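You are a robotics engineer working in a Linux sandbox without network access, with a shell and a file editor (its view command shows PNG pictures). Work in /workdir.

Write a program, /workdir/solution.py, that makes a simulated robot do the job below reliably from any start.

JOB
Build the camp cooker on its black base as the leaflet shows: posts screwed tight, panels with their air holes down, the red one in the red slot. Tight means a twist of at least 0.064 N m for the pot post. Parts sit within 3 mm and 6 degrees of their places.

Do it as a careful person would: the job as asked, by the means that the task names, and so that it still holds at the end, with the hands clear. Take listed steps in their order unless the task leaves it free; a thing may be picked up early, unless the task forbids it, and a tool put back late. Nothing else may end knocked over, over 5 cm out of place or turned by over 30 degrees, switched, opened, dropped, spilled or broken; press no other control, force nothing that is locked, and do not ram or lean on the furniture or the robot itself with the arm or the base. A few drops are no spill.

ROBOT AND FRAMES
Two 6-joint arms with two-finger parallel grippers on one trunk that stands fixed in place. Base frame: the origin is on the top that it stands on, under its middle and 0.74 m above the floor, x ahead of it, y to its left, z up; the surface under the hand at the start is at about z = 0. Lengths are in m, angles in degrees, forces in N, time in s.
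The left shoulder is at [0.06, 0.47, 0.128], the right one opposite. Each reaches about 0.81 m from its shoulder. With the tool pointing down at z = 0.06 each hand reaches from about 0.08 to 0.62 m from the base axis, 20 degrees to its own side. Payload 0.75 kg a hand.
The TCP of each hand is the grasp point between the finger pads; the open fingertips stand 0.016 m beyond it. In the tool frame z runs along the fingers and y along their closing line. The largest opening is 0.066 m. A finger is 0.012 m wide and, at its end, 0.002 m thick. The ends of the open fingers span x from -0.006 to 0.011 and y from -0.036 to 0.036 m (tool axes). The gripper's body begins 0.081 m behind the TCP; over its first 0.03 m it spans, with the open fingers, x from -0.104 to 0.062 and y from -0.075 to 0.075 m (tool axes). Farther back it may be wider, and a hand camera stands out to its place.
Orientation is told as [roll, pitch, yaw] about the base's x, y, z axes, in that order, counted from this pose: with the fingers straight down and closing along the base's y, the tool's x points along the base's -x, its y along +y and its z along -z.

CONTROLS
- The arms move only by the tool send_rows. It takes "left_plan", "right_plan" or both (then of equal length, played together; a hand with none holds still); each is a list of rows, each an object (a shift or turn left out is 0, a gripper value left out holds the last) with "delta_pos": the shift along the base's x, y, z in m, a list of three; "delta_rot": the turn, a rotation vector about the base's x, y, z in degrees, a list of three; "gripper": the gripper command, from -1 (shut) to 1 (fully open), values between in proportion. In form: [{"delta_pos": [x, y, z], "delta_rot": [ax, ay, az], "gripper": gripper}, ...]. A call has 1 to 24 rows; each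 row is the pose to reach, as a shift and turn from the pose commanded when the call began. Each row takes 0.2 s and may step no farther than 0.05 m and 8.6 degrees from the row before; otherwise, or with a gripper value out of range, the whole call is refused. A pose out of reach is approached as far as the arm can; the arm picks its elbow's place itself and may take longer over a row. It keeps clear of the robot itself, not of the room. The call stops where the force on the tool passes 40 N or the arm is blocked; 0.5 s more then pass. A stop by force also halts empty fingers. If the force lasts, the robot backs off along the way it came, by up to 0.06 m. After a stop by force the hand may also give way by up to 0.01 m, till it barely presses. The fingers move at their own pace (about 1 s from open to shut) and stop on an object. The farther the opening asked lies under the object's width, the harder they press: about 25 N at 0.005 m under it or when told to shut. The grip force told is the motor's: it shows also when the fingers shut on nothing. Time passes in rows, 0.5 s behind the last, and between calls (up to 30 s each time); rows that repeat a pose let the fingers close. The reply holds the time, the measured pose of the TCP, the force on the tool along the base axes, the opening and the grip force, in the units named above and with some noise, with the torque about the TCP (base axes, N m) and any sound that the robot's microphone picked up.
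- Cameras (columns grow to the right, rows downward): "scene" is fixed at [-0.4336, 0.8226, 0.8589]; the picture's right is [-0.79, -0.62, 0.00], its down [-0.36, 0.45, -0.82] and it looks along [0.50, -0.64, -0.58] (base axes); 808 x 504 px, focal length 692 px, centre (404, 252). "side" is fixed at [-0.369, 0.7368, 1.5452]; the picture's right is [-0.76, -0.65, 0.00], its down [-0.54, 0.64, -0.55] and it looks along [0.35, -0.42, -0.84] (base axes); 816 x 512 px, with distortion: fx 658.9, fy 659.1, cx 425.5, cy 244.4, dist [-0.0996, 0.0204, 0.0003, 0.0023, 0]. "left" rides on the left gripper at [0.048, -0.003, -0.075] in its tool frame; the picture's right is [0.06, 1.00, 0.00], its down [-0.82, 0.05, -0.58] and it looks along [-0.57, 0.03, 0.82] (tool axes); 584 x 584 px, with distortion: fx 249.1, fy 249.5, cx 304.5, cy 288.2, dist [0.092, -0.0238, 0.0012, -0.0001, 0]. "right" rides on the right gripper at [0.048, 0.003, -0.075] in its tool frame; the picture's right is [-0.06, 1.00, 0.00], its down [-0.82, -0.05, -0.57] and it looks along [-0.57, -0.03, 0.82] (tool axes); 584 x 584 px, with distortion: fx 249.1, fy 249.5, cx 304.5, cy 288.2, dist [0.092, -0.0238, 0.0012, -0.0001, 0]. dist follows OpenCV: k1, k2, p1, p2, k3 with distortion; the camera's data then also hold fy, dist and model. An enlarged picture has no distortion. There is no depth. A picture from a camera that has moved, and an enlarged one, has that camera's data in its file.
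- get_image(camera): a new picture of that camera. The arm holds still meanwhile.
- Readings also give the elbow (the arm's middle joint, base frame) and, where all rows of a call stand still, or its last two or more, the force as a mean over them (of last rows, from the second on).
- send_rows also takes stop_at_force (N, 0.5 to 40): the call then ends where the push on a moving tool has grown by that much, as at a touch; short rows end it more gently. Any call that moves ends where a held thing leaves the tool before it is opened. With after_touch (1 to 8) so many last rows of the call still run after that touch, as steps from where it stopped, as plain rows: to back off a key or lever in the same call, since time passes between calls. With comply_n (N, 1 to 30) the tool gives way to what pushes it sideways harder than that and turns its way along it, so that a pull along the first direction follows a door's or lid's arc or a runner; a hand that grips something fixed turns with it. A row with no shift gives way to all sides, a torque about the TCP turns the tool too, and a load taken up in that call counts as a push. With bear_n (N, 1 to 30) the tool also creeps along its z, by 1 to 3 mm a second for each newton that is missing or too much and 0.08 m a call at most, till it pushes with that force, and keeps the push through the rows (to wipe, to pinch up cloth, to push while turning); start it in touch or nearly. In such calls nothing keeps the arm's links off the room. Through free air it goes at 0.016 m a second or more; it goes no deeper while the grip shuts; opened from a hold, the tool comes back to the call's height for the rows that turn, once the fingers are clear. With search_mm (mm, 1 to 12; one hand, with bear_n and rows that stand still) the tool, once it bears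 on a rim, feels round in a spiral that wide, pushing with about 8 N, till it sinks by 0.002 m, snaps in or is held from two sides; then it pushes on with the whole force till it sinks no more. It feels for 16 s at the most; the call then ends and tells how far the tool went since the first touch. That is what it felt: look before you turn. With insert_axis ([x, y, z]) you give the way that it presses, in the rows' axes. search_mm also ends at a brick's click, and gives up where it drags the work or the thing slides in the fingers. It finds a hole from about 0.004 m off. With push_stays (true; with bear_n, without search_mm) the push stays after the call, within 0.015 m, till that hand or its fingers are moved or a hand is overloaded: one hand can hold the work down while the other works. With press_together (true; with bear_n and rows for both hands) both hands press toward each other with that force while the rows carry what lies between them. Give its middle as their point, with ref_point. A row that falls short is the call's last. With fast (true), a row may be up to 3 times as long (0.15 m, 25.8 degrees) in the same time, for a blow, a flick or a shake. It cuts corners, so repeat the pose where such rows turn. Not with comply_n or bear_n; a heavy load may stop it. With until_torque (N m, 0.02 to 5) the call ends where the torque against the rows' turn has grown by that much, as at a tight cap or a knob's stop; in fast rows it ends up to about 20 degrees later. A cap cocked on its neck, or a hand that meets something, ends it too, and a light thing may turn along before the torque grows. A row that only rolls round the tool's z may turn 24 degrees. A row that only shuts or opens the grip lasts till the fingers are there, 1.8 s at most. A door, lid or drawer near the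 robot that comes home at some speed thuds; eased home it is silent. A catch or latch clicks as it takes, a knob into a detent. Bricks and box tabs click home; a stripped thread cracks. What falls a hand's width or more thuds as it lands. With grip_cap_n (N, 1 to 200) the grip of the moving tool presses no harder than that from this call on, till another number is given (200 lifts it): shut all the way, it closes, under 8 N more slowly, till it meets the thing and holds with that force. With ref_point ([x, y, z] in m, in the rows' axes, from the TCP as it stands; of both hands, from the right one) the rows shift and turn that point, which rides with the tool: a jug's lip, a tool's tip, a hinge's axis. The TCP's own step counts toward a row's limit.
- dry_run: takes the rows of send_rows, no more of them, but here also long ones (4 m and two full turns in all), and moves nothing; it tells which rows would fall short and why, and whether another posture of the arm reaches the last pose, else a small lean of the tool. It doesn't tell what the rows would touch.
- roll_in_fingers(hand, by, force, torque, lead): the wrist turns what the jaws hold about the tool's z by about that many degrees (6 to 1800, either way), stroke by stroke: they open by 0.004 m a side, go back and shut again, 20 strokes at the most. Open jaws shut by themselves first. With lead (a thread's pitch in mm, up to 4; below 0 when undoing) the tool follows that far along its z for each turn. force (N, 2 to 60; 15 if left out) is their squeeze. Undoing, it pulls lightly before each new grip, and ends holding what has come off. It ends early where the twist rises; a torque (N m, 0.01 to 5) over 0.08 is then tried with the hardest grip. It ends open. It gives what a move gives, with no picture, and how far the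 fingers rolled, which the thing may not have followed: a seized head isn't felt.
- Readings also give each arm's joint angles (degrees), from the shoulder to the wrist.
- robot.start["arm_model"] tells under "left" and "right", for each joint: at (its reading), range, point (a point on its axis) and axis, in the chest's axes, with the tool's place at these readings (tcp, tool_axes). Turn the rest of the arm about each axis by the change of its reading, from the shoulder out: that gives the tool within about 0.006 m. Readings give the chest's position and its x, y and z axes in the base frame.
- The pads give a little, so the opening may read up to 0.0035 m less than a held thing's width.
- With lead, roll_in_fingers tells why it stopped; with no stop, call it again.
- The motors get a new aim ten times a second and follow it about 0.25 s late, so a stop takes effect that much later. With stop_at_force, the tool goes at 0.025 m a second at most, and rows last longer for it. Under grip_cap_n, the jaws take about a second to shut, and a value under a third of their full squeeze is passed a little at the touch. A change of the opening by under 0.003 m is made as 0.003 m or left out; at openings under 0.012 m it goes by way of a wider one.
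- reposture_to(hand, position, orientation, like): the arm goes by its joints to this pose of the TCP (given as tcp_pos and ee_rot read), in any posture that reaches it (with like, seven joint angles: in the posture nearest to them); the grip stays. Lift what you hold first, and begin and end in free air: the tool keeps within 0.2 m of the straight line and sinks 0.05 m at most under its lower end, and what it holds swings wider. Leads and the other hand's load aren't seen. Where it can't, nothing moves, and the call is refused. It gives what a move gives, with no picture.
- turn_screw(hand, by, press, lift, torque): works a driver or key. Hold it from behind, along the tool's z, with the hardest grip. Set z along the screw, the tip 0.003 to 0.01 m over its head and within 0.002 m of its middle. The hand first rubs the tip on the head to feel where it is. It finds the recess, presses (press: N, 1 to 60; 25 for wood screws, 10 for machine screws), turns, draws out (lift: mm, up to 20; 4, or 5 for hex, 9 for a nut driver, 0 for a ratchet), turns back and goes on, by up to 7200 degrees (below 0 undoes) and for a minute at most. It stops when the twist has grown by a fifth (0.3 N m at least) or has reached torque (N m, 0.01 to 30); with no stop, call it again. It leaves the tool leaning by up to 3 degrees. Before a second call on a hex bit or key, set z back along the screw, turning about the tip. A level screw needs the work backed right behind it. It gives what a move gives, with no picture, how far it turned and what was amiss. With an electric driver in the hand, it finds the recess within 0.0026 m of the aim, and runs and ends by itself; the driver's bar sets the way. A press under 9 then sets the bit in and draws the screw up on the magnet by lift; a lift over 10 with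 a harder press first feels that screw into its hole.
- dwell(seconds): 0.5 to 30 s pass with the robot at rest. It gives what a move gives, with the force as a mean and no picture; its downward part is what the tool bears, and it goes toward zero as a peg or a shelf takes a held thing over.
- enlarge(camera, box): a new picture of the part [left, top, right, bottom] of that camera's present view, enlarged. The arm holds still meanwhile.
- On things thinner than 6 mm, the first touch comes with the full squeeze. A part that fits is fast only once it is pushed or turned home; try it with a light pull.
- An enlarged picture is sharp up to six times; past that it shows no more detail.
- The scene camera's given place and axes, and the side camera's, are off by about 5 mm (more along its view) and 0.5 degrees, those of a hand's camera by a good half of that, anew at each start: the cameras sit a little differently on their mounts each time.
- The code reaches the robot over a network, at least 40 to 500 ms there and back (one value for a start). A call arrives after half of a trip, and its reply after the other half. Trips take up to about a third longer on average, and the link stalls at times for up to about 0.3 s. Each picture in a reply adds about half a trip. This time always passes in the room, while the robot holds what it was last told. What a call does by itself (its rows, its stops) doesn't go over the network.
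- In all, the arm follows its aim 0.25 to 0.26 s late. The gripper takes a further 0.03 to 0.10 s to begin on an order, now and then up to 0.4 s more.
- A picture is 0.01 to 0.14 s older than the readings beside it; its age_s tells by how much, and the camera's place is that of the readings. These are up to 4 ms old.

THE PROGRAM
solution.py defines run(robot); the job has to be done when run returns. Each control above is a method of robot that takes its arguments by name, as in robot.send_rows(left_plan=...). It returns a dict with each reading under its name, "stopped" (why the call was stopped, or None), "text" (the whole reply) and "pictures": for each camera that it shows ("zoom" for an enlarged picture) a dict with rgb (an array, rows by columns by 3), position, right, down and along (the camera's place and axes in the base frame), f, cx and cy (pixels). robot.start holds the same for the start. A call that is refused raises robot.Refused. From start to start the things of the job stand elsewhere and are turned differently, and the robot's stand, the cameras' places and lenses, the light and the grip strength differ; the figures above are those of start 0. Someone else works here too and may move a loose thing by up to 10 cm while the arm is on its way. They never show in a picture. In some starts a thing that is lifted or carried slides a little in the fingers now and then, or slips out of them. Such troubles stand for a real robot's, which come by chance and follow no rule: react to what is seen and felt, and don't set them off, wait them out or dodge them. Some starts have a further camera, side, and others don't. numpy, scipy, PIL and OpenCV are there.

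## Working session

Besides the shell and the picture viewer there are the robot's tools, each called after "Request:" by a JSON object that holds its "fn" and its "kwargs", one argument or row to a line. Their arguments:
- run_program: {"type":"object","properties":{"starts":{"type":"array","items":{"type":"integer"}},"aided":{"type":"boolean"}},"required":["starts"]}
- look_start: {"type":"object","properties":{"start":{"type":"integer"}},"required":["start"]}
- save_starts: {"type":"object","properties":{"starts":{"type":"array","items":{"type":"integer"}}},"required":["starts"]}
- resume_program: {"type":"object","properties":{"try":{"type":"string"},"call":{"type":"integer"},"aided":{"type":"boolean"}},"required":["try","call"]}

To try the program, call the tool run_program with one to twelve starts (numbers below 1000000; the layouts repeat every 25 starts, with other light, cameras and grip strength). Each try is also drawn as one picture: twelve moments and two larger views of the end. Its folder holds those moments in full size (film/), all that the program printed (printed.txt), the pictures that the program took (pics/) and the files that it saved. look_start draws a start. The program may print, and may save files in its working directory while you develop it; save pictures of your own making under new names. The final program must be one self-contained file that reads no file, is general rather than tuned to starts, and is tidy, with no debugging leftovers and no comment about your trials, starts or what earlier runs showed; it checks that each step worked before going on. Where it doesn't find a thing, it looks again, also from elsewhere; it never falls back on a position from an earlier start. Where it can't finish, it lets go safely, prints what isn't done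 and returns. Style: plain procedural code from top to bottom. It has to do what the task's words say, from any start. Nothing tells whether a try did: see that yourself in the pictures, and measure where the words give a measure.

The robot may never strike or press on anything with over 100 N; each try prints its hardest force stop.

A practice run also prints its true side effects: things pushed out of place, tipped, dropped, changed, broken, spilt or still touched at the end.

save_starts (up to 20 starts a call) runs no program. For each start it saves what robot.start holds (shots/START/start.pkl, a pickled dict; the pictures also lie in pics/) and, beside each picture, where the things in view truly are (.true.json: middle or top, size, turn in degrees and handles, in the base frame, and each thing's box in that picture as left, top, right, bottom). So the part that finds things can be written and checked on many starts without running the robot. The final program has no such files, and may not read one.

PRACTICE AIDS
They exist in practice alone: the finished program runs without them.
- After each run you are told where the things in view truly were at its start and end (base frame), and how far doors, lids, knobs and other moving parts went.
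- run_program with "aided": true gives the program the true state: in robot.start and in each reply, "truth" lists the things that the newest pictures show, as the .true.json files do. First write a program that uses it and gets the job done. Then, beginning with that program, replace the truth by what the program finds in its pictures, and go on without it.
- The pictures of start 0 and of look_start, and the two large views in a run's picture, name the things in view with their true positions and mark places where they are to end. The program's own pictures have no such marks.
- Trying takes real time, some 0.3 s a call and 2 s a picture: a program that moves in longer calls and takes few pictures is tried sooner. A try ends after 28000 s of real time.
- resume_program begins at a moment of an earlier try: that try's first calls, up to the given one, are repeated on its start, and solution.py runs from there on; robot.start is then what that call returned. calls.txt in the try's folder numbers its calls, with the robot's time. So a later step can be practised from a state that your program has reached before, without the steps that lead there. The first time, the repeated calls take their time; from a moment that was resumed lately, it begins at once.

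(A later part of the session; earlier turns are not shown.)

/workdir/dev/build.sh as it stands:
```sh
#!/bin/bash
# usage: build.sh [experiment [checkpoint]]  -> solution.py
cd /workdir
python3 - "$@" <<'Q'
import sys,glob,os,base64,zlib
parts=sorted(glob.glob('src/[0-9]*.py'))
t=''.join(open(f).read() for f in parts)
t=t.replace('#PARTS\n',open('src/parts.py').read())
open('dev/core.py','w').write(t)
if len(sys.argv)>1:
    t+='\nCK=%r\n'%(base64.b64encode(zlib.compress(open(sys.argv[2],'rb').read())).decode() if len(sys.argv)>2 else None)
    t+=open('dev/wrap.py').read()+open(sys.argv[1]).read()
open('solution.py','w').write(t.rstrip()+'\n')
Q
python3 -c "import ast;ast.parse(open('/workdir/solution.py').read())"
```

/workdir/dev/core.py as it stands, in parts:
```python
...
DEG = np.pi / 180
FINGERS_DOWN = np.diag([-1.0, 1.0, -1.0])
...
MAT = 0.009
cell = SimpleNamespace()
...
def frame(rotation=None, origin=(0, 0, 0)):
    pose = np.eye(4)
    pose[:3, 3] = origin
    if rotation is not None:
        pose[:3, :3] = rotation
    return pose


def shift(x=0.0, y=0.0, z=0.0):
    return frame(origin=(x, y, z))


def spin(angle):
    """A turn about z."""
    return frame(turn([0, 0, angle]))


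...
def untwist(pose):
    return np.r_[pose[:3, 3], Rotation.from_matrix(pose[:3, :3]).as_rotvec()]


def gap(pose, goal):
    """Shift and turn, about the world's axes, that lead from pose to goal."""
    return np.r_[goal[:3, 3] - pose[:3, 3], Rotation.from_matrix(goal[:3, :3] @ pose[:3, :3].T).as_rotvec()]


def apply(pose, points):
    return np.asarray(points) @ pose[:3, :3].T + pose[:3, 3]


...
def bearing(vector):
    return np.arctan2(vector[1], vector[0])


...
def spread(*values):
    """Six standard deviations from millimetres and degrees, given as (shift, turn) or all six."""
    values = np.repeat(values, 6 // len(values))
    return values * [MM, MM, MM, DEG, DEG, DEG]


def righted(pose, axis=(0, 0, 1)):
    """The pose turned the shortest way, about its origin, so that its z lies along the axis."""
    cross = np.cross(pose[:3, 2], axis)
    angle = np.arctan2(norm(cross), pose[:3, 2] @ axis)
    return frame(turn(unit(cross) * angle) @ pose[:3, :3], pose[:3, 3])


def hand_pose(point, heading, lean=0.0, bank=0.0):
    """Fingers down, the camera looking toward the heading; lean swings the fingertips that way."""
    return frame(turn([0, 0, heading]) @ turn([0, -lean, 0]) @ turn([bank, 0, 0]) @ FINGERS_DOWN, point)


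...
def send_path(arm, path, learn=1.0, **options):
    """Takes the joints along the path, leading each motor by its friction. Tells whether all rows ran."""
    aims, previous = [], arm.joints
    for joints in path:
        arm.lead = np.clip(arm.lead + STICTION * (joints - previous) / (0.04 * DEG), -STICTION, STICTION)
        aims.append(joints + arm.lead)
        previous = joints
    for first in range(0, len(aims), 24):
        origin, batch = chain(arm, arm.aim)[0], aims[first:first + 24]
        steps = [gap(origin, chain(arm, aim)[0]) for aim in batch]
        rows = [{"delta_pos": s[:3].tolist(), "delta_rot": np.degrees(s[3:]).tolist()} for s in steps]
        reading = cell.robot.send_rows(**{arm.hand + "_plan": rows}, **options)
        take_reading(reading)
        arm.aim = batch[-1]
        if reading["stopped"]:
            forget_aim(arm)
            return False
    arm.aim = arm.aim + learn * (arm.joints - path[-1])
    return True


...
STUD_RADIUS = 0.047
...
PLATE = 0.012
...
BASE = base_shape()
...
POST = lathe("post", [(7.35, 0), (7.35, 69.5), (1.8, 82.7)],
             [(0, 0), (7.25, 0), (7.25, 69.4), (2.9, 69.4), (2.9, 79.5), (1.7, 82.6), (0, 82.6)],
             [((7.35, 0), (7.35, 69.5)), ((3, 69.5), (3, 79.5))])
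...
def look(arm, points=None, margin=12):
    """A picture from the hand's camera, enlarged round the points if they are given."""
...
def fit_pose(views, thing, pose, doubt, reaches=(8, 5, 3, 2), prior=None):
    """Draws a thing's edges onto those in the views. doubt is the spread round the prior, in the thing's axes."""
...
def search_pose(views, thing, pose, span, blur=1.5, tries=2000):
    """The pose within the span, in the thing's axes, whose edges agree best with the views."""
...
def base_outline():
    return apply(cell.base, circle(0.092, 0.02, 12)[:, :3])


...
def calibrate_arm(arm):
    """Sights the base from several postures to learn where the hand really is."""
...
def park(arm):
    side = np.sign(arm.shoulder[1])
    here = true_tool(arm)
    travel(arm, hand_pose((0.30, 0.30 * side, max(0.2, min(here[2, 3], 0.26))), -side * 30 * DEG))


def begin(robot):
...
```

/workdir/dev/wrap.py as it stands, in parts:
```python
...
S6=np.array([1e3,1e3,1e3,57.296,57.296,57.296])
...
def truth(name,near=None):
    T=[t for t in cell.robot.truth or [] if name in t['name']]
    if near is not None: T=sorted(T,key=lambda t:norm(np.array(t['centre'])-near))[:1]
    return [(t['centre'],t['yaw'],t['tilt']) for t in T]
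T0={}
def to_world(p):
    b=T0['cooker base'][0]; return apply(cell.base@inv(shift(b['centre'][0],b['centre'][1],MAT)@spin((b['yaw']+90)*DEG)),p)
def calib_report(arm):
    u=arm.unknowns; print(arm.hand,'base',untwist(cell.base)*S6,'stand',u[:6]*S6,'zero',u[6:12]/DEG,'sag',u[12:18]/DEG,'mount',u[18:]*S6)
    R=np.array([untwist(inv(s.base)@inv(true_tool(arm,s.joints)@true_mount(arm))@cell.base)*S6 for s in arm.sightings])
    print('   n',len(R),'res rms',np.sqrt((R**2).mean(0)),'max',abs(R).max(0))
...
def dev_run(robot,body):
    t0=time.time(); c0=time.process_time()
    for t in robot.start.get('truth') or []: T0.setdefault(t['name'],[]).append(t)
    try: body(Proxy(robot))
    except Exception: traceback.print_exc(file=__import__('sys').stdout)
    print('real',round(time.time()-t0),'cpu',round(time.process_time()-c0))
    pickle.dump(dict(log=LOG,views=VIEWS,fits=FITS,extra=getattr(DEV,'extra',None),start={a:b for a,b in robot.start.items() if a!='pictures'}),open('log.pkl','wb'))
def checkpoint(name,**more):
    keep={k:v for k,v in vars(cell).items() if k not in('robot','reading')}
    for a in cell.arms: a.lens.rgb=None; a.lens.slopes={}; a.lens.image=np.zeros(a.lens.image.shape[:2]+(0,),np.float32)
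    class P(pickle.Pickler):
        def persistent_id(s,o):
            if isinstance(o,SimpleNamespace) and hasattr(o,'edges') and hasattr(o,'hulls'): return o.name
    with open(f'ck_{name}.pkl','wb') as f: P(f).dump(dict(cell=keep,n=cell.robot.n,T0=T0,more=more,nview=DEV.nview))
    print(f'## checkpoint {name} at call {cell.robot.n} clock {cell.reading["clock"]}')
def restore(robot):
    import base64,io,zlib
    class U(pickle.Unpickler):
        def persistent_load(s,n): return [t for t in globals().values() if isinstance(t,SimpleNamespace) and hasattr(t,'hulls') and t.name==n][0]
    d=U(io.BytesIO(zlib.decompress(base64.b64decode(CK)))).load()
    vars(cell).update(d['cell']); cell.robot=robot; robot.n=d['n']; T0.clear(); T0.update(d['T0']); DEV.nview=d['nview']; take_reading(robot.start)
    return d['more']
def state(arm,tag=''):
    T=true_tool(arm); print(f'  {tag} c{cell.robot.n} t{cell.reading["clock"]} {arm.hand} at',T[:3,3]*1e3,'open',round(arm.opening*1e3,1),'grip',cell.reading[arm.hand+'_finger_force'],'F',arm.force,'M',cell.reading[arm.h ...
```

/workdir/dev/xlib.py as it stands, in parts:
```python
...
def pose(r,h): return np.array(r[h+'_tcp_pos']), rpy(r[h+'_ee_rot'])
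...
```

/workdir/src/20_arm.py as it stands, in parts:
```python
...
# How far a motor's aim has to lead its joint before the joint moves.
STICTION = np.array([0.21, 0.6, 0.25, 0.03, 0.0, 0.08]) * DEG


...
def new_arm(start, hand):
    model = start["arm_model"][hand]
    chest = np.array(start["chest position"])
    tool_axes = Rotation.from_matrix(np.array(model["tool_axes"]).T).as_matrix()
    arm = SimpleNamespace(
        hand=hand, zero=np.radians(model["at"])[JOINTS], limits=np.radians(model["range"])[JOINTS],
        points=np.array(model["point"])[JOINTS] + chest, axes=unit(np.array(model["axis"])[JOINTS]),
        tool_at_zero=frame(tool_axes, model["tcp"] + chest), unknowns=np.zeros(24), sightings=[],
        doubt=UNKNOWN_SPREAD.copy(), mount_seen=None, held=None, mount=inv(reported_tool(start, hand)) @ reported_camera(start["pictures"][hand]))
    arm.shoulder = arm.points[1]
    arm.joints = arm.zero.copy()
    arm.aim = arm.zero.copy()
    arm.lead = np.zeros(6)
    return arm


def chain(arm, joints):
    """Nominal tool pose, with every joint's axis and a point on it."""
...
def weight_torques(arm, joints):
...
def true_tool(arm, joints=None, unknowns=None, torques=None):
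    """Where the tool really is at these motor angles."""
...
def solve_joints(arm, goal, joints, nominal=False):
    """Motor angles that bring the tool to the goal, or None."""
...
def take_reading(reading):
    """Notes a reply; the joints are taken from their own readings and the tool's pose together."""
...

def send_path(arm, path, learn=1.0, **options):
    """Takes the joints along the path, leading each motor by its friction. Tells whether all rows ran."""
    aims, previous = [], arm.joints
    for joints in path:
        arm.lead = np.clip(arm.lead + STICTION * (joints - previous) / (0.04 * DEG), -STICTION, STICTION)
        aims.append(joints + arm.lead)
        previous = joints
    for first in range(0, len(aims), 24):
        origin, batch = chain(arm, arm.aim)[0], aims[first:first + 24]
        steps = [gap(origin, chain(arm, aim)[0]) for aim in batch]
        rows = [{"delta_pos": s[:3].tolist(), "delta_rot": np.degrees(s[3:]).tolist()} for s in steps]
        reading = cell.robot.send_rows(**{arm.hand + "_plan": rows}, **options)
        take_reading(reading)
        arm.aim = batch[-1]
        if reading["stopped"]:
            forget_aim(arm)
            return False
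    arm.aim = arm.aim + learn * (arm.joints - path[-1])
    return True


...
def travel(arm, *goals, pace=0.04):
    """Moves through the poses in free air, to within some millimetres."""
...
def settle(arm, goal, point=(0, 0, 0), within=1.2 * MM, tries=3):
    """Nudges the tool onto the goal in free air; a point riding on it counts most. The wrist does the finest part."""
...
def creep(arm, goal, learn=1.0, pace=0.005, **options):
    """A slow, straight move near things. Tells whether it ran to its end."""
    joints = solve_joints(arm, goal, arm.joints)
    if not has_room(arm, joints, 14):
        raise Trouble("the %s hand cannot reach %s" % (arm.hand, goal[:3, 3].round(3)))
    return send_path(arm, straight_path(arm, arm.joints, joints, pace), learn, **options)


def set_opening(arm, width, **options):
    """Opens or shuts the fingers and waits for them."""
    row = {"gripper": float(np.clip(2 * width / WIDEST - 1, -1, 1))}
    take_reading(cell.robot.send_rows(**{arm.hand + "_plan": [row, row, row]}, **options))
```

```bash
cd /workdir && python3 - <<'P'
s=open('src/20_arm.py').read()
s=s.replace('''STICTION = np.array([0.21, 0.6, 0.25, 0.03, 0.0, 0.08]) * DEG
''','''STICTION = np.array([0.25, 0.62, 0.3, 0.05, 0.03, 0.2]) * DEG
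# How far a joint hangs behind its motor's aim for each newton metre of weight.
DROOP = np.array([0, 0.18, 0.13, 0.8, 0.8, 0]) * DEG
''')
s=s.replace('''    arm.joints = arm.zero.copy()
    arm.aim = arm.zero.copy()
    arm.lead = np.zeros(6)
    return arm
''','''    arm.joints, arm.lead, arm.bias = arm.zero.copy(), np.zeros(6), np.zeros(6)
    level = frame(FINGERS_DOWN, chain(arm, aim_for(arm, arm.joints))[0][:3, 3])
    arm.aim = solve_joints(arm, level, arm.joints, nominal=True)
    return arm
''')
s=s.replace('''def send_path(arm''','''def aim_for(arm, joints):
    """What the motors have to be told for the joints to rest at these angles."""
    return joints - DROOP * weight_torques(arm, joints) + arm.lead + arm.bias


def send_path(arm''')
s=s.replace('aims.append(joints + arm.lead)','aims.append(aim_for(arm, joints))')
s=s.replace('''    arm.aim = arm.aim + learn * (arm.joints - path[-1])
''','''    arm.bias = arm.bias + learn * (path[-1] - arm.joints)
''')
open('src/20_arm.py','w').write(s)
P
cat > dev/x1.py <<'P'
def err(arm,goal,point=(0,0,0)): return gap(true_tool(arm)@shift(*point),goal@shift(*point))*S6
def sight(arm,thing,pose,span,doubt,view=None):
    view=view or look(arm,apply(pose,thing.edges[:,:3]),margin=14)
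    g=search_pose([view],thing,pose,span,blur=3)
    return fit_pose([view],thing,g,doubt,prior=None),view
def held(arm,view=None):
    f,v=sight(arm,arm.held.thing,true_tool(arm)@arm.held.pose,spread(2,2,2,4,4,0),spread(3,3,3,5,5,0.01),view)
    arm.held.pose=inv(v.tool)@f.pose; print('   held',untwist(arm.held.pose@frame(FINGERS_DOWN))*S6); return f
def seebase(L):
    v=look(L,base_outline(),margin=4); g=search_pose([v],BASE,cell.base,spread(4,4,1,.3,.3,6),blur=2); fb=fit_pose([v],BASE,g,spread(2,0.7),reaches=(5,3,2,2)); print('   base',untwist(fb.pose)*S6); return fb
def roll(arm,angle,step=23,**o):
    n=int(abs(angle)/step)+1; ax=chain(arm,arm.aim)[0][:3,2]
    r=cell.robot.send_rows(**{arm.hand+'_plan':[{'delta_rot':(ax*angle*(k+1)/n).tolist()} for k in range(n)]},**o); q=arm.joints[5]; take_reading(r)
    if r['stopped']: arm.aim[5]=arm.joints[5]
    else: arm.aim[5]+=angle*DEG*np.sign(chain(arm,arm.aim)[1][5]@ax)
    print('   roll',angle,'->',round((arm.joints[5]-q)/DEG,1),'lag',(arm.aim-arm.joints)/DEG); state(arm)
    return r
P
cat dev/x1.py > dev/e9.py; cat >> dev/e9.py <<'P'
def body(robot):
    begin(robot); park(cell.left); DEV.draw=False
    for arm in (cell.right,cell.left):
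        calibrate_arm(arm); calib_report(arm); print('bias',arm.bias/DEG)
        if arm is cell.right: park(arm)
    checkpoint('cal'); DEV.draw=True
    L=cell.left
    c=to_world(T0['pot post'][0]['centre']); pose=shift(c[0],c[1],MAT)
    h=bearing(c-L.shoulder); grip=hand_pose((0,0,0.064),h)
    set_opening(L,0.04)
    travel(L,shift(z=0.055)@pose@grip); print(err(L,shift(z=0.055)@pose@grip))
    f,v=sight(L,POST,pose,spread(6,6,3,1,1,0),spread(5,5,2,1,1,0.01)); pose=shift(*f.pose[:3,3])
    G=pose@grip
    creep(L,G); print(err(L,G)); settle(L,G); print(err(L,G))
    set_opening(L,0); state(L,'shut')
    L.held=SimpleNamespace(thing=POST,pose=inv(true_tool(L))@pose)
    creep(L,shift(z=0.05)@G,pace=0.01); state(L,'lifted'); held(L)
    seat=cell.base@spin(120*DEG)@shift(STUD_RADIUS,0,PLATE)
    def goal():
        P=true_tool(L)@L.held.pose
        return frame(righted(P)[:3,:3],seat[:3,3])@inv(L.held.pose)
    travel(L,shift(z=0.04)@goal())
    fb=seebase(L); held(L)
    seat=fb.pose@spin(120*DEG)@shift(STUD_RADIUS,0,PLATE); pt=L.held.pose[:3,3]; G=goal()
    creep(L,shift(z=0.014)@G); print(err(L,G,pt))
    creep(L,G,learn=0); print(err(L,G,pt)); state(L); held(L)
    print(truth('post',seat[:3,3]))
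    checkpoint('on',G=G,seat=seat)
    set_opening(L,0.024); state(L); roll(L,-130)
    checkpoint('back',G=G,seat=seat)
    for k in range(7):
        set_opening(L,0,grip_cap_n=12); state(L,'shut')
        r=roll(L,260,until_torque=0.1)
        seebase(L); print(truth('post',seat[:3,3]),truth('base'))
        if r['stopped']: break
        set_opening(L,0.024); roll(L,-260)
    checkpoint('tight',G=G,seat=seat)
    for k in range(8):
        roll(L,3); take_reading(robot.dwell(seconds=0.5)); state(L); seebase(L)
def run(robot): dev_run(robot,body)
P
dev/build.sh dev/e9.py
```

```text
(no output)
```

Request:
{"fn": "run_program", "kwargs": {
  "starts": [0],
  "aided": true
}}

```text
start 0: the program ran to its end; ended at 211 s after 124 calls; force stops 0; side effects: none; picture: runs/017_start0/film.png
truly, at the start (base frame, m): priming pan middle [0.163, -0.089, 0.013], turned 28.0 degrees; red can stove middle [0.43, -0.22, 0.032], turned -90.0 degrees; copper filler cover middle [0.34, -0.22, 0.018], turned -90.0 degrees; pot ring middle [0.222, -0.367, 0.02], turned 100.0 degrees; blue brew pot middle [0.41, -0.359, 0.044], turned -90.0 degrees; blue brew lid middle [0.194, 0.307, 0.024], turned -151.0 degrees; low windscreen panel middle [0.4, 0.1, 0.032], turned 0.0 degrees; tall windscreen panel middle [0.4, 0.148, 0.052], turned 0.0 degrees; tall windscreen panel middle [0.4, 0.193, 0.052], turned 0.0 degrees; tall windscreen panel middle [0.4, 0.238, 0.052], turned 0.0 degrees; tall windscreen panel middle [0.4, 0.283, 0.052], turned 0.0 degrees; tall windscreen panel middle [0.4, 0.328, 0.052], turned 0.0 degrees; pot post middle [0.265, 0.095, 0.051], turned -90.0 degrees; pot post middle [0.265, 0.15, 0.051], turned -90.0 degrees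; pot post middle [0.265, 0.205, 0.051], turned -90.0 degrees; cooker base middle [0.335, -0.055, 0.02], turned -90.0 degrees
truly, at the end (base frame, m): priming pan middle [0.163, -0.089, 0.013], turned 28.0 degrees; red can stove middle [0.43, -0.22, 0.032], turned -90.0 degrees; copper filler cover middle [0.34, -0.22, 0.018], turned -90.0 degrees; pot ring middle [0.222, -0.367, 0.02], turned 100.0 degrees; blue brew pot middle [0.41, -0.359, 0.044], turned -90.0 degrees; blue brew lid middle [0.194, 0.307, 0.024], turned -151.0 degrees; low windscreen panel middle [0.4, 0.1, 0.032], turned 0.0 degrees; tall windscreen panel middle [0.4, 0.149, 0.051], turned 0.0 degrees; tall windscreen panel middle [0.4, 0.194, 0.051], turned 0.0 degrees; tall windscreen panel middle [0.4, 0.239, 0.051], turned 0.0 degrees; tall windscreen panel middle [0.4, 0.284, 0.051], turned 0.0 degrees; tall windscreen panel middle [0.4, 0.329, 0.051], turned 0.0 degrees; pot post middle [0.31, -0.01, 0.061], turned -84.0 degrees; pot post middle [0.265, 0.15, 0.051], turned -90.0 degrees; pot post middle [0.265, 0.205, 0.051], turned -90.0 degrees; cooker base middle [0.333, -0.051, 0.02], turned -91.0 degrees
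199.9 left at [304.29  -4.    69.53] open 24.6 grip 0.0 F [ 2.3 -2.6  0. ] M [0.05, 0.02, 0.01]
      fit35 c109 v[37] base share 0.97 n 194 at [327.28 -42.02   8.99] tilt 0.3 d [ 0.08  0.03  0.12  0.19 -0.03 -0.11]
   base [327.28 -42.02   8.99   0.3   -0.02   0.43]
   roll 3 -> -3.0 lag [ 0.07 -1.48 -1.61 -0.76  1.61  0.36]
   c110 t200.9 left at [303.8   -4.21  69.63] open 24.6 grip 0.1 F [ 1.8 -2.9  0.3] M [0.03, -0.01, 0.06]
   c111 t202.0 left at [303.79  -4.11  69.84] open 24.6 grip 0.0 F [ 1.5 -3.4 -1.3] M [-0.01, 0.0, 0.06]
      fit36 c112 v[38] base share 0.96 n 192 at [327.23 -42.35   8.96] tilt 0.3 d [ 0.02  0.01  0.04  0.04 -0.01  0.02]
   base [327.23 -42.35   8.96   0.27  -0.05   0.44]
   roll 3 -> -2.9 lag [ 0.1  -1.39 -1.66 -0.61  1.31  0.24]
   c113 t203.1 left at [304.04  -2.81  70.27] open 24.6 grip 0.1 F [-0.3  0.3 -0.5] M [-0.03, 0.0, 0.05]
   c114 t204.2 left at [304.13  -2.89  70.45] open 24.6 grip 0.1 F [-1.2 -1.  -0.1] M [-0.06, -0.04, 0.05]
      fit37 c115 v[39] base share 0.95 n 194 at [327.28 -42.14   8.95] tilt 0.3 d [ 0.03 -0.04  0.05 -0.01 -0.02  0.12]
   base [327.28 -42.14   8.95   0.3   -0.07   0.43]
   roll 3 -> -3.2 lag [ 0.09 -1.39 -1.56 -0.82  1.04  0.39]
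   c116 t205.2 left at [303.11  -2.69  70.81] open 24.6 grip 0.0 F [-1.2  2.  -1. ] M [0.01, -0.03, 0.03]
   c117 t206.3 left at [303.33  -2.82  71.1 ] open 24.6 grip 0.1 F [-1.3  1.6 -1.4] M [0.01, 0.0, 0.02]
      fit38 c118 v[40] base share 0.94 n 184 at [327.26 -42.1    8.92] tilt 0.3 d [-0.03  0.22  0.15  0.13 -0.08  0.2 ]
   base [327.26 -42.1    8.92   0.28  -0.06   0.43]
   roll 3 -> -3.0 lag [ 0.12 -1.39 -1.09 -0.93  0.71  0.42]
   c119 t207.4 left at [303.31  -3.51  73.28] open 24.6 grip 0.0 F [-0.4  2.4  0.6] M [-0.01, -0.01, 0.08]
   c120 t208.5 left at [303.33  -3.62  73.47] open 24.6 grip 0.1 F [-1.4  2.1 -0.2] M [-0.02, -0.06, 0.02]
      fit39 c121 v[41] base share 0.93 n 194 at [327.25 -42.05   8.84] tilt 0.3 d [-0.09  0.1   0.13 -0.11  0.06  0.04]
   base [327.25 -42.05   8.84   0.26  -0.06   0.45]
   roll 3 -> -3.0 lag [ 0.1  -1.42 -0.98 -0.74  0.66  0.4 ]
   c122 t209.5 left at [303.92  -3.49  73.47] open 24.6 grip 0.1 F [-2.1  0.5 -1. ] M [-0.02, 0.01, 0.05]
   c123 t210.6 left at [304.02  -3.56  73.56] open 24.6 grip 0.0 F [-0.3  0.7 -0.2] M [0.0, 0.02, 0.02]
      fit40 c124 v[42] base share 0.94 n 189 at [327.25 -42.1    8.86] tilt 0.3 d [-0.27  0.07  0.11  0.06 -0.28  0.19]
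   base [327.25 -42.1    8.86   0.27  -0.09   0.45]
real 298 cpu 9
```

```bash
cd /workdir && grep -v 'fit.*base' runs/017_start0/printed.txt | cut -c1-170 | head -78
```

```text
right base [329.11 -45.75   9.     0.     0.     1.12] stand [ 3.92  4.78  0.82 -0.47  0.17  0.38] zero [ 0.85 -0.32  0.39 -0.64  0.69  1.4 ] sag [ 0.   -0.01 -0.08 -0.37
   n 8 res rms [0.14 0.16 0.1  0.12 0.17 0.04] max [0.29 0.33 0.19 0.22 0.28 0.08]
bias [ 0.2  -0.13  0.22 -0.17  0.18  0.08]
left base [329.11 -45.75   9.     0.     0.     1.12] stand [-4.44  4.61  0.1   0.1  -0.2   2.3 ] zero [ 0.85  0.01 -0.11  1.07  3.69  0.81] sag [ 0.    0.01  0.02 -0.06 
   n 8 res rms [0.11 0.14 0.16 0.13 0.15 0.03] max [0.15 0.28 0.38 0.25 0.26 0.06]
bias [-0.1   0.34 -1.22  0.19  0.82  0.  ]
## checkpoint cal at call 47 clock 89.6
[-1.81  2.84 -2.39  0.39 -0.09  0.57]
      fit21 c51 v[23] post share 0.89 n 83 at [255.91 103.16   9.32] tilt 0.1 d [-0.13  0.61  2.46 -0.19 -0.35 -0.  ]
[ 0.7   1.34 -0.48  0.2   0.08 -0.22]
[-0.03 -0.35  1.42 -0.12 -0.17  0.09]
  shut c55 t107.2 left at [256.16 102.81  71.83] open 14.2 grip 25.0 F [ 1.8 -2.7 -0.2] M [0.01, 0.04, 0.04]
  lifted c56 t109.8 left at [254.93 104.8  120.57] open 14.1 grip 25.0 F [ 0.1 -0.9 -2.4] M [0.01, -0.01, -0.02]
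      fit22 c57 v[24] post share 0.83 n 50 at [254.74 105.15  58.68] tilt 0.9 d [ 0.16 -0.21  0.   -0.17 -0.21  0.  ]
   held [ -0.86  -0.55  62.12   0.9   -0.01 -62.04]
   base [329.03 -45.48   8.97  -0.01  -0.06   1.1 ]
      fit24 c60 v[26] post share 0.88 n 53 at [305.41  -3.45  64.53] tilt 0.2 d [-0.26  0.44  1.96 -0.76 -0.61  0.  ]
   held [ -0.94  -0.47  62.28   0.83   0.01 -62.04]
[ -0.95   2.43 -17.29   0.33   0.43  -0.54]
[ 0.18  1.1  -2.06  0.09  0.11  0.22]
   c62 t117.2 left at [303.95  -5.92  85.28] open 14.2 grip 25.0 F [-0.3  0.8  6.4] M [0.0, -0.02, 0.06]
      fit25 c63 v[27] post share 0.78 n 47 at [304.47  -5.1   22.95] tilt 0.1 d [ 0.31 -0.24  0.23 -0.41 -0.38  0.  ]
   held [ -0.78  -0.42  62.22   0.7    0.12 -62.12]
[([0.312, -0.014, 0.065], -90.0, 0)]
## checkpoint on at call 63 clock 117.2
   c64 t118.8 left at [304.03  -5.49  81.97] open 24.1 grip 0.0 F [0.5 0.  0.6] M [-0.01, 0.02, 0.04]
   roll -130 -> 129.3 lag [-0.14 -0.99 -0.73 -0.13  0.66  1.07]
   c65 t120.7 left at [304.33  -4.88  78.89] open 24.1 grip 0.0 F [ 0.3 -1.7  0.2] M [0.0, 0.04, -0.04]
## checkpoint back at call 65 clock 120.7
  shut c66 t122.5 left at [304.63  -3.98  76.31] open 14.4 grip 12.3 F [ 0.7 -0.1  0.6] M [-0.01, 0.09, -0.03]
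   roll 260 -> -259.3 lag [-0.36 -1.44 -0.47 -0.07 -0.01 -0.43]
   c67 t126.7 left at [301.84  -4.39  76.06] open 14.5 grip 12.9 F [-0.9  1.6  4. ] M [-0.09, 0.02, 0.06]
   base [328.42 -44.28   8.99   0.08   0.3    0.87]
[([0.311, -0.013, 0.064], 13.0, 0)] [([0.334, -0.053, 0.02], -90.0, 0)]
   roll -260 -> 259.2 lag [-0.07 -1.43 -0.91  0.02  0.9   1.01]
   c70 t131.3 left at [305.29  -4.    73.75] open 24.5 grip 0.0 F [ 1.6 -3.6  1.5] M [0.02, 0.04, -0.03]
  shut c71 t133.1 left at [304.54  -2.36  73.59] open 14.3 grip 12.0 F [-1.   2.2  0.5] M [-0.03, -0.04, -0.02]
   roll 260 -> -259.1 lag [-0.44 -1.7  -0.5   0.15 -0.45 -0.47]
   c72 t136.9 left at [301.    -2.68  73.51] open 14.5 grip 12.7 F [-3.4  4.4  4.3] M [-0.04, 0.02, 0.04]
   base [327.97 -42.55   9.01   0.09   0.21   0.67]
[([0.31, -0.011, 0.063], 114.0, 0)] [([0.334, -0.052, 0.02], -90.0, 0)]
   roll -260 -> 259.0 lag [-0.05 -1.65 -1.18 -0.24  1.03  1.27]
   c75 t141.6 left at [304.28  -3.55  70.34] open 24.5 grip 0.0 F [ 0.7 -1.9 -1.2] M [0.01, -0.03, -0.02]
  shut c76 t143.4 left at [302.97  -3.05  70.51] open 14.4 grip 12.5 F [-0.6 -1.7  0. ] M [0.13, 0.0, -0.03]
   roll 260 -> -258.4 lag [-0.29 -1.86 -0.75  0.28  0.29 -0.93]
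   c77 t146.4 left at [303.33  -3.05  70.62] open 14.5 grip 12.5 F [ 0.3 -2.3  0.5] M [-0.14, 0.03, 0.06]
   base [328.01 -42.52   9.01   0.12   0.17   0.58]
[([0.31, -0.011, 0.062], -146.0, 0)] [([0.334, -0.052, 0.02], -90.0, 0)]
   roll -260 -> 258.6 lag [ 0.01 -1.77 -1.12 -0.31  1.01  1.12]
   c80 t151.1 left at [304.57  -3.46  69.47] open 24.5 grip 0.0 F [ 0.8 -1.1  0. ] M [0.0, -0.05, -0.02]
  shut c81 t152.9 left at [303.06  -2.6   69.58] open 14.4 grip 11.9 F [-0.5  0.6 -0.1] M [0.04, -0.01, -0.06]
   roll 260 -> -258.6 lag [-0.34 -1.89 -0.84  0.37  0.36 -0.8 ]
   c82 t155.9 left at [303.15  -2.95  69.85] open 14.5 grip 11.8 F [ 1.  -1.  -0.2] M [-0.1, 0.0, 0.04]
   base [327.91 -42.43   9.16   0.1    0.24   0.64]
[([0.31, -0.011, 0.062], -41.0, 0)] [([0.334, -0.052, 0.02], -90.0, 0)]
   roll -260 -> 258.9 lag [ 0.01 -1.8  -1.34 -0.49  1.52  1.13]
   c85 t160.6 left at [304.4   -4.47  68.03] open 24.5 grip 0.1 F [ 2.6 -5.8  0.1] M [0.03, 0.04, -0.03]
  shut c86 t162.6 left at [303.06  -2.56  68.34] open 14.4 grip 11.9 F [ 0.2 -2.3 -1.2] M [0.01, -0.05, 0.04]
   roll 260 -> -258.5 lag [-0.32 -2.22 -0.44  0.48 -0.14 -0.9 ]
   c87 t165.6 left at [303.42  -2.33  68.84] open 14.6 grip 12.2 F [ 0.1 -1.1  2.3] M [0.01, 0.06, 0.04]
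   base [327.89 -42.11   8.93   0.11   0.24   0.41]
[([0.31, -0.01, 0.061], 65.0, 0)] [([0.333, -0.051, 0.02], -91.0, 0)]
   roll -260 -> 258.4 lag [ 0.02 -1.83 -1.32 -0.4   1.33  1.16]
   c90 t170.3 left at [304.48  -3.75  67.87] open 24.6 grip 0.1 F [ 0.3 -2.8  0.1] M [-0.01, 0.02, -0.02]
  shut c91 t172.1 left at [302.48  -3.74  68.19] open 14.4 grip 12.0 F [ 0.2 -2.7  0.3] M [-0.01, -0.07, -0.04]
   roll 260 -> -258.6 lag [-0.46 -1.77 -1.06  0.75  0.34 -0.7 ]
   c92 t176.3 left at [302.85  -2.15  69.95] open 14.5 grip 10.5 F [ 0.1 -0.2 -2.4] M [-0.06, -0.01, 0.07]
   base [327.64 -41.96   8.87   0.09   0.25   0.39]
[([0.31, -0.01, 0.061], -81.0, 0)] [([0.333, -0.051, 0.02], -91.0, 0)]
   roll -260 -> 258.6 lag [ 0.05 -1.72 -1.56 -0.47  1.64  1.18]
   c95 t181.0 left at [304.6   -3.87  67.64] open 24.6 grip 0.1 F [ 2.1 -4.  -0.1] M [-0.02, 0.01, -0.02]
  shut c96 t182.8 left at [302.96  -2.2   67.72] open 14.3 grip 11.6 F [-1.6  0.6 -0.7] M [-0.06, -0.08, 0.01]
   roll 260 -> -258.8 lag [-0.67 -1.6  -0.85  0.68 -0.4  -0.58]
   c97 t188.7 left at [300.24  -1.76  72.72] open 14.6 grip 11.5 F [-3.2  4.   3.5] M [0.07, 0.1, 0.06]
   base [327.92 -41.87   8.77   0.09   0.15   0.47]
[([0.31, -0.01, 0.061], -84.0, 0)] [([0.333, -0.051, 0.02], -91.0, 0)]
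   roll -260 -> 257.9 lag [ 0.06 -1.59 -0.97 -0.74  1.23  1.52]
   c100 t193.4 left at [304.4   -5.33  71.88] open 24.6 grip 0.0 F [ 2.3 -4.2 -0.1] M [0.07, -0.02, -0.02]
```

```bash
cd /workdir && cat dev/x1.py > dev/e10.py; cat >> dev/e10.py <<'P'
def body(robot):
    m=restore(robot); L=cell.left; seat=m['seat']; DEV.draw=False
    def rep(): look(L,base_outline()); print('      ',truth('post',seat[:3,3]),truth('base'))
    set_opening(L,0,grip_cap_n=200); state(L,'shut'); rep()
    r=roll(L,200,step=12,until_torque=0.06); rep()
    for tq in (0.06,0.08,0.1,0.13,0.16,0.2,0.3):
        roll(L,-1)
        r=roll(L,25,step=4,until_torque=tq); print('tq',tq); rep()
def run(robot): dev_run(robot,body)
P
dev/build.sh dev/e10.py runs/017_start0/ck_back.pkl
```

```text
(no output)
```

Request:
{"fn": "resume_program", "kwargs": {
  "try": "017_start0",
  "call": 90,
  "aided": true
}}

```text
start 0: the program ran to its end; ended at 200 s after 25 calls; force stops 0; side effects: cooker post0 is still touched; picture: runs/018_start0/film.png
truly, at the start (base frame, m): priming pan middle [0.163, -0.089, 0.013], turned 28.0 degrees; red can stove middle [0.43, -0.22, 0.032], turned -90.0 degrees; copper filler cover middle [0.34, -0.22, 0.018], turned -90.0 degrees; pot ring middle [0.222, -0.367, 0.02], turned 100.0 degrees; blue brew pot middle [0.41, -0.359, 0.044], turned -90.0 degrees; blue brew lid middle [0.194, 0.307, 0.024], turned -151.0 degrees; low windscreen panel middle [0.4, 0.1, 0.032], turned 0.0 degrees; tall windscreen panel middle [0.4, 0.148, 0.052], turned 0.0 degrees; tall windscreen panel middle [0.4, 0.193, 0.052], turned 0.0 degrees; tall windscreen panel middle [0.4, 0.238, 0.052], turned 0.0 degrees; tall windscreen panel middle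 [0.4, 0.283, 0.052], turned 0.0 degrees; tall windscreen panel middle [0.4, 0.328, 0.052], turned 0.0 degrees; pot post middle [0.265, 0.095, 0.051], turned -90.0 degrees; pot post middle [0.265, 0.15, 0.051], turned -90.0 degrees; pot post middle [0.265, 0.205, 0.051], turned -90.0 degrees; cooker base middle [0.335, -0.055, 0.02], turned -90.0 degrees
truly, at the end (base frame, m): priming pan middle [0.163, -0.089, 0.013], turned 28.0 degrees; red can stove middle [0.43, -0.22, 0.032], turned -90.0 degrees; copper filler cover middle [0.34, -0.22, 0.018], turned -90.0 degrees; pot ring middle [0.222, -0.367, 0.02], turned 100.0 degrees; blue brew pot middle [0.41, -0.359, 0.044], turned -90.0 degrees; blue brew lid middle [0.194, 0.307, 0.024], turned -151.0 degrees; low windscreen panel middle [0.4, 0.1, 0.032], turned 0.0 degrees; tall windscreen panel middle [0.4, 0.149, 0.051], turned 0.0 degrees; tall windscreen panel middle [0.4, 0.194, 0.051], turned 0.0 degrees; tall windscreen panel middle [0.4, 0.239, 0.051], turned 0.0 degrees; tall windscreen panel middle [0.4, 0.284, 0.051], turned 0.0 degrees; tall windscreen panel middle [0.4, 0.329, 0.051], turned 0.0 degrees; pot post middle [0.311, -0.009, 0.061], turned -91.0 degrees; pot post middle [0.265, 0.15, 0.051], turned -90.0 degrees; pot post middle [0.265, 0.205, 0.051], turned -90.0 degrees; cooker base middle [0.334, -0.051, 0.02], turned -91.0 degrees
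-> -3.7 lag [ 0.03 -2.25 -0.46 -0.25 -0.58  0.  ]
   c74 t181.2 left at [303.5   -0.51  68.48] open 14.2 grip 25.1 F [-0.2 -0.1  0.7] M [-0.02, -0.11, -0.15]
tq 0.08
       [([0.311, -0.009, 0.061], -84.0, 0)] [([0.334, -0.05, 0.02], -91.0, 0)]
   roll -1 -> 1.0 lag [ 0.03 -2.26 -0.46 -0.24 -0.6  -0.  ]
   c76 t182.3 left at [303.5   -0.5   68.48] open 14.1 grip 24.8 F [ 0.3 -1.   0.1] M [0.01, -0.04, -0.15]
   [77 send_rows] stopped in row 3 (left hand): the torque grew by the amount asked; the commanded pose is now the measured one []
   roll 25 -> -7.3 lag [-0.04 -2.25 -0.49 -0.02 -0.52  0.  ]
   c77 t183.8 left at [303.63  -0.6   68.45] open 14.2 grip 25.2 F [-0.7  0.   0.5] M [-0.06, -0.12, -0.16]
tq 0.1
       [([0.311, -0.009, 0.061], -89.0, 0)] [([0.334, -0.05, 0.02], -91.0, 0)]
   roll -1 -> 1.1 lag [-0.03 -2.25 -0.47 -0.05 -0.54  0.01]
   c79 t184.8 left at [303.63  -0.61  68.47] open 14.2 grip 24.7 F [ 0.  -0.1  1.5] M [-0.02, -0.09, -0.16]
   roll 25 -> -23.7 lag [-0.14 -2.28 -0.47  0.2  -0.3  -1.31]
   c80 t187.2 left at [303.86  -1.36  68.2 ] open 14.2 grip 25.1 F [-0.5 -2.7  3.3] M [0.0, -0.09, 0.2]
tq 0.13
       [([0.311, -0.009, 0.061], -91.0, 0)] [([0.334, -0.05, 0.02], -91.0, 0)]
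   roll -1 -> 0.3 lag [-0.25 -2.27 -0.48  0.46 -0.32 -0.47]
   c82 t188.2 left at [303.68  -1.35  68.18] open 14.2 grip 25.0 F [-0.8  0.4  0. ] M [-0.1, 0.0, -0.09]
   roll 25 -> -23.5 lag [-0.49 -2.26 -0.52  1.11 -0.21 -1.99]
   c83 t191.9 left at [303.75  -1.59  68.14] open 14.2 grip 25.0 F [ 0.7 -1.1  0.5] M [-0.06, -0.16, 0.15]
tq 0.16
       [([0.311, -0.009, 0.061], -91.0, 0)] [([0.334, -0.05, 0.02], -91.0, 0)]
   roll -1 -> 0.1 lag [-0.5  -2.02 -0.96  1.12  0.23 -0.81]
   c85 t192.8 left at [303.66  -1.58  68.18] open 14.2 grip 25.0 F [ 0.5 -2.2  3.7] M [0.04, -0.01, -0.07]
   roll 25 -> -23.7 lag [-0.53 -1.49 -1.93  1.48  1.32 -2.13]
   c86 t196.0 left at [304.59  -1.42  68.11] open 14.2 grip 24.9 F [ 1.2 -3.7  4.4] M [-0.09, -0.01, 0.11]
tq 0.2
       [([0.311, -0.009, 0.061], -91.0, 0)] [([0.334, -0.051, 0.02], -91.0, 0)]
   roll -1 -> 0.1 lag [-0.53 -1.49 -1.93  1.48  1.33 -1.03]
   c88 t197.0 left at [304.59  -1.43  68.11] open 14.2 grip 24.6 F [ 0.7 -3.2  3.8] M [-0.01, -0.08, 0.02]
   roll 25 -> -23.9 lag [-0.53 -1.19 -2.58  1.58  2.32 -2.14]
   c89 t199.4 left at [305.44  -2.13  67.57] open 14.3 grip 24.9 F [ 1.3 -3.5  4.1] M [-0.17, -0.02, 0.15]
tq 0.3
       [([0.311, -0.009, 0.061], -91.0, 0)] [([0.334, -0.051, 0.02], -91.0, 0)]
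real 86 cpu 0
```

```bash
cd /workdir && cat runs/018_start0/printed.txt | cut -c1-260 | head -78
```

```text
  shut c66 t171.7 left at [302.61  -3.01  68.14] open 14.0 grip 25.2 F [ 0.  -2.4  0.9] M [0.08, 0.04, -0.01]
       [([0.31, -0.01, 0.061], 70.0, 0)] [([0.333, -0.051, 0.02], -91.0, 0)]
   [68 send_rows] stopped in row 15 (left hand): the torque grew by the amount asked; the commanded pose is now the measured one []
   roll 200 -> -154.7 lag [ 0.02 -2.26 -0.45 -0.24 -0.64  0.  ]
   c68 t176.7 left at [303.4   -0.41  68.5 ] open 14.2 grip 24.8 F [1.1 0.3 1.1] M [0.01, -0.03, -0.13]
       [([0.311, -0.009, 0.061], -80.0, 0)] [([0.334, -0.05, 0.02], -91.0, 0)]
   roll -1 -> 1.1 lag [ 0.02 -2.27 -0.44 -0.23 -0.65 -0.1 ]
   c70 t177.7 left at [303.4  -0.4  68.5] open 14.1 grip 25.1 F [ 0.1 -0.4  0.9] M [-0.01, -0.03, -0.14]
   [71 send_rows] stopped in row 3 (left hand): the torque grew by the amount asked; the commanded pose is now the measured one []
   roll 25 -> -2.6 lag [ 0.02 -2.26 -0.46 -0.21 -0.62  0.  ]
   c71 t178.8 left at [303.48  -0.4   68.48] open 14.1 grip 24.8 F [0.2 0.7 0.3] M [0.01, -0.05, -0.12]
tq 0.06
       [([0.311, -0.009, 0.061], -81.0, 0)] [([0.334, -0.05, 0.02], -91.0, 0)]
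   roll -1 -> 0.7 lag [ 0.02 -2.24 -0.49 -0.23 -0.59  0.2 ]
   c73 t180.0 left at [303.4   -0.43  68.49] open 14.1 grip 24.7 F [0.5 0.8 0. ] M [-0.05, -0.04, -0.13]
   [74 send_rows] stopped in row 3 (left hand): the torque grew by the amount asked; the commanded pose is now the measured one []
   roll 25 -> -3.7 lag [ 0.03 -2.25 -0.46 -0.25 -0.58  0.  ]
   c74 t181.2 left at [303.5   -0.51  68.48] open 14.2 grip 25.1 F [-0.2 -0.1  0.7] M [-0.02, -0.11, -0.15]
tq 0.08
       [([0.311, -0.009, 0.061], -84.0, 0)] [([0.334, -0.05, 0.02], -91.0, 0)]
   roll -1 -> 1.0 lag [ 0.03 -2.26 -0.46 -0.24 -0.6  -0.  ]
   c76 t182.3 left at [303.5   -0.5   68.48] open 14.1 grip 24.8 F [ 0.3 -1.   0.1] M [0.01, -0.04, -0.15]
   [77 send_rows] stopped in row 3 (left hand): the torque grew by the amount asked; the commanded pose is now the measured one []
   roll 25 -> -7.3 lag [-0.04 -2.25 -0.49 -0.02 -0.52  0.  ]
   c77 t183.8 left at [303.63  -0.6   68.45] open 14.2 grip 25.2 F [-0.7  0.   0.5] M [-0.06, -0.12, -0.16]
tq 0.1
       [([0.311, -0.009, 0.061], -89.0, 0)] [([0.334, -0.05, 0.02], -91.0, 0)]
   roll -1 -> 1.1 lag [-0.03 -2.25 -0.47 -0.05 -0.54  0.01]
   c79 t184.8 left at [303.63  -0.61  68.47] open 14.2 grip 24.7 F [ 0.  -0.1  1.5] M [-0.02, -0.09, -0.16]
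   roll 25 -> -23.7 lag [-0.14 -2.28 -0.47  0.2  -0.3  -1.31]
   c80 t187.2 left at [303.86  -1.36  68.2 ] open 14.2 grip 25.1 F [-0.5 -2.7  3.3] M [0.0, -0.09, 0.2]
tq 0.13
       [([0.311, -0.009, 0.061], -91.0, 0)] [([0.334, -0.05, 0.02], -91.0, 0)]
   roll -1 -> 0.3 lag [-0.25 -2.27 -0.48  0.46 -0.32 -0.47]
   c82 t188.2 left at [303.68  -1.35  68.18] open 14.2 grip 25.0 F [-0.8  0.4  0. ] M [-0.1, 0.0, -0.09]
   roll 25 -> -23.5 lag [-0.49 -2.26 -0.52  1.11 -0.21 -1.99]
   c83 t191.9 left at [303.75  -1.59  68.14] open 14.2 grip 25.0 F [ 0.7 -1.1  0.5] M [-0.06, -0.16, 0.15]
tq 0.16
       [([0.311, -0.009, 0.061], -91.0, 0)] [([0.334, -0.05, 0.02], -91.0, 0)]
   roll -1 -> 0.1 lag [-0.5  -2.02 -0.96  1.12  0.23 -0.81]
   c85 t192.8 left at [303.66  -1.58  68.18] open 14.2 grip 25.0 F [ 0.5 -2.2  3.7] M [0.04, -0.01, -0.07]
   roll 25 -> -23.7 lag [-0.53 -1.49 -1.93  1.48  1.32 -2.13]
   c86 t196.0 left at [304.59  -1.42  68.11] open 14.2 grip 24.9 F [ 1.2 -3.7  4.4] M [-0.09, -0.01, 0.11]
tq 0.2
       [([0.311, -0.009, 0.061], -91.0, 0)] [([0.334, -0.051, 0.02], -91.0, 0)]
   roll -1 -> 0.1 lag [-0.53 -1.49 -1.93  1.48  1.33 -1.03]
   c88 t197.0 left at [304.59  -1.43  68.11] open 14.2 grip 24.6 F [ 0.7 -3.2  3.8] M [-0.01, -0.08, 0.02]
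   roll 25 -> -23.9 lag [-0.53 -1.19 -2.58  1.58  2.32 -2.14]
   c89 t199.4 left at [305.44  -2.13  67.57] open 14.3 grip 24.9 F [ 1.3 -3.5  4.1] M [-0.17, -0.02, 0.15]
tq 0.3
       [([0.311, -0.009, 0.061], -91.0, 0)] [([0.334, -0.051, 0.02], -91.0, 0)]
real 86 cpu 0
```

```bash
cd /workdir && cat dev/x1.py > dev/e11.py; cat >> dev/e11.py <<'P'
def body(robot):
    m=restore(robot); L=cell.left; DEV.draw=False
    p=apply(cell.base,[-0.02,0.04,0.08]); G=hand_pose(p,bearing(p-L.shoulder))
    def rep(t): print(f'{t:10s} t{cell.reading["clock"]}',err(L,G)[:5],'lag',(L.aim-L.joints)/DEG,'F',L.force,cell.reading['left_moment'][2])
    def rl(a,**o):
        n=int(abs(a)/23)+1; ax=chain(L,L.aim)[0][:3,2]
        r=robot.send_rows(left_plan=[{'delta_rot':(ax*a*(k+1)/n).tolist()} for k in range(n)],**o); take_reading(r); L.aim[5]-=a*DEG; rep('roll%d'%a)
    travel(L,shift(z=.04)@G); creep(L,G); rep('there')
    for k in range(3): take_reading(robot.dwell(seconds=2)); rep('dwell')
    for w in (0.024,0.012,0.024): set_opening(L,w); rep('grip')
    set_opening(L,0.012,grip_cap_n=12); rep('gripcap')
    for k in range(3): rl(-90); rl(90)
    for k in range(2): rl(-90,until_torque=0.3); rl(90,until_torque=0.3)
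    take_reading(robot.dwell(seconds=5)); rep('dwell')
    # a stop in free air
    r=robot.send_rows(left_plan=[{'delta_pos':[0,0,0.004*(k+1)]} for k in range(10)],stop_at_force=0.5); take_reading(r); rep('stop')
    if r['stopped']: L.aim=L.joints.copy(); L.lead*=0; L.bias=DROOP*weight_torques(L,L.joints)
    for k in range(2): take_reading(robot.dwell(seconds=2)); rep('dwell')
    G0=G
    for d in ((0,0,.03),(0,0,0),(-.05,.1,.1),(0,0,.04),(0,0,0)):
        G=shift(*d)@G0; travel(L,G); rep('travel'); print('     bias',L.bias/DEG)
def run(robot): dev_run(robot,body)
P
dev/build.sh dev/e11.py runs/017_start0/ck_cal.pkl
```

```text
(no output)
```

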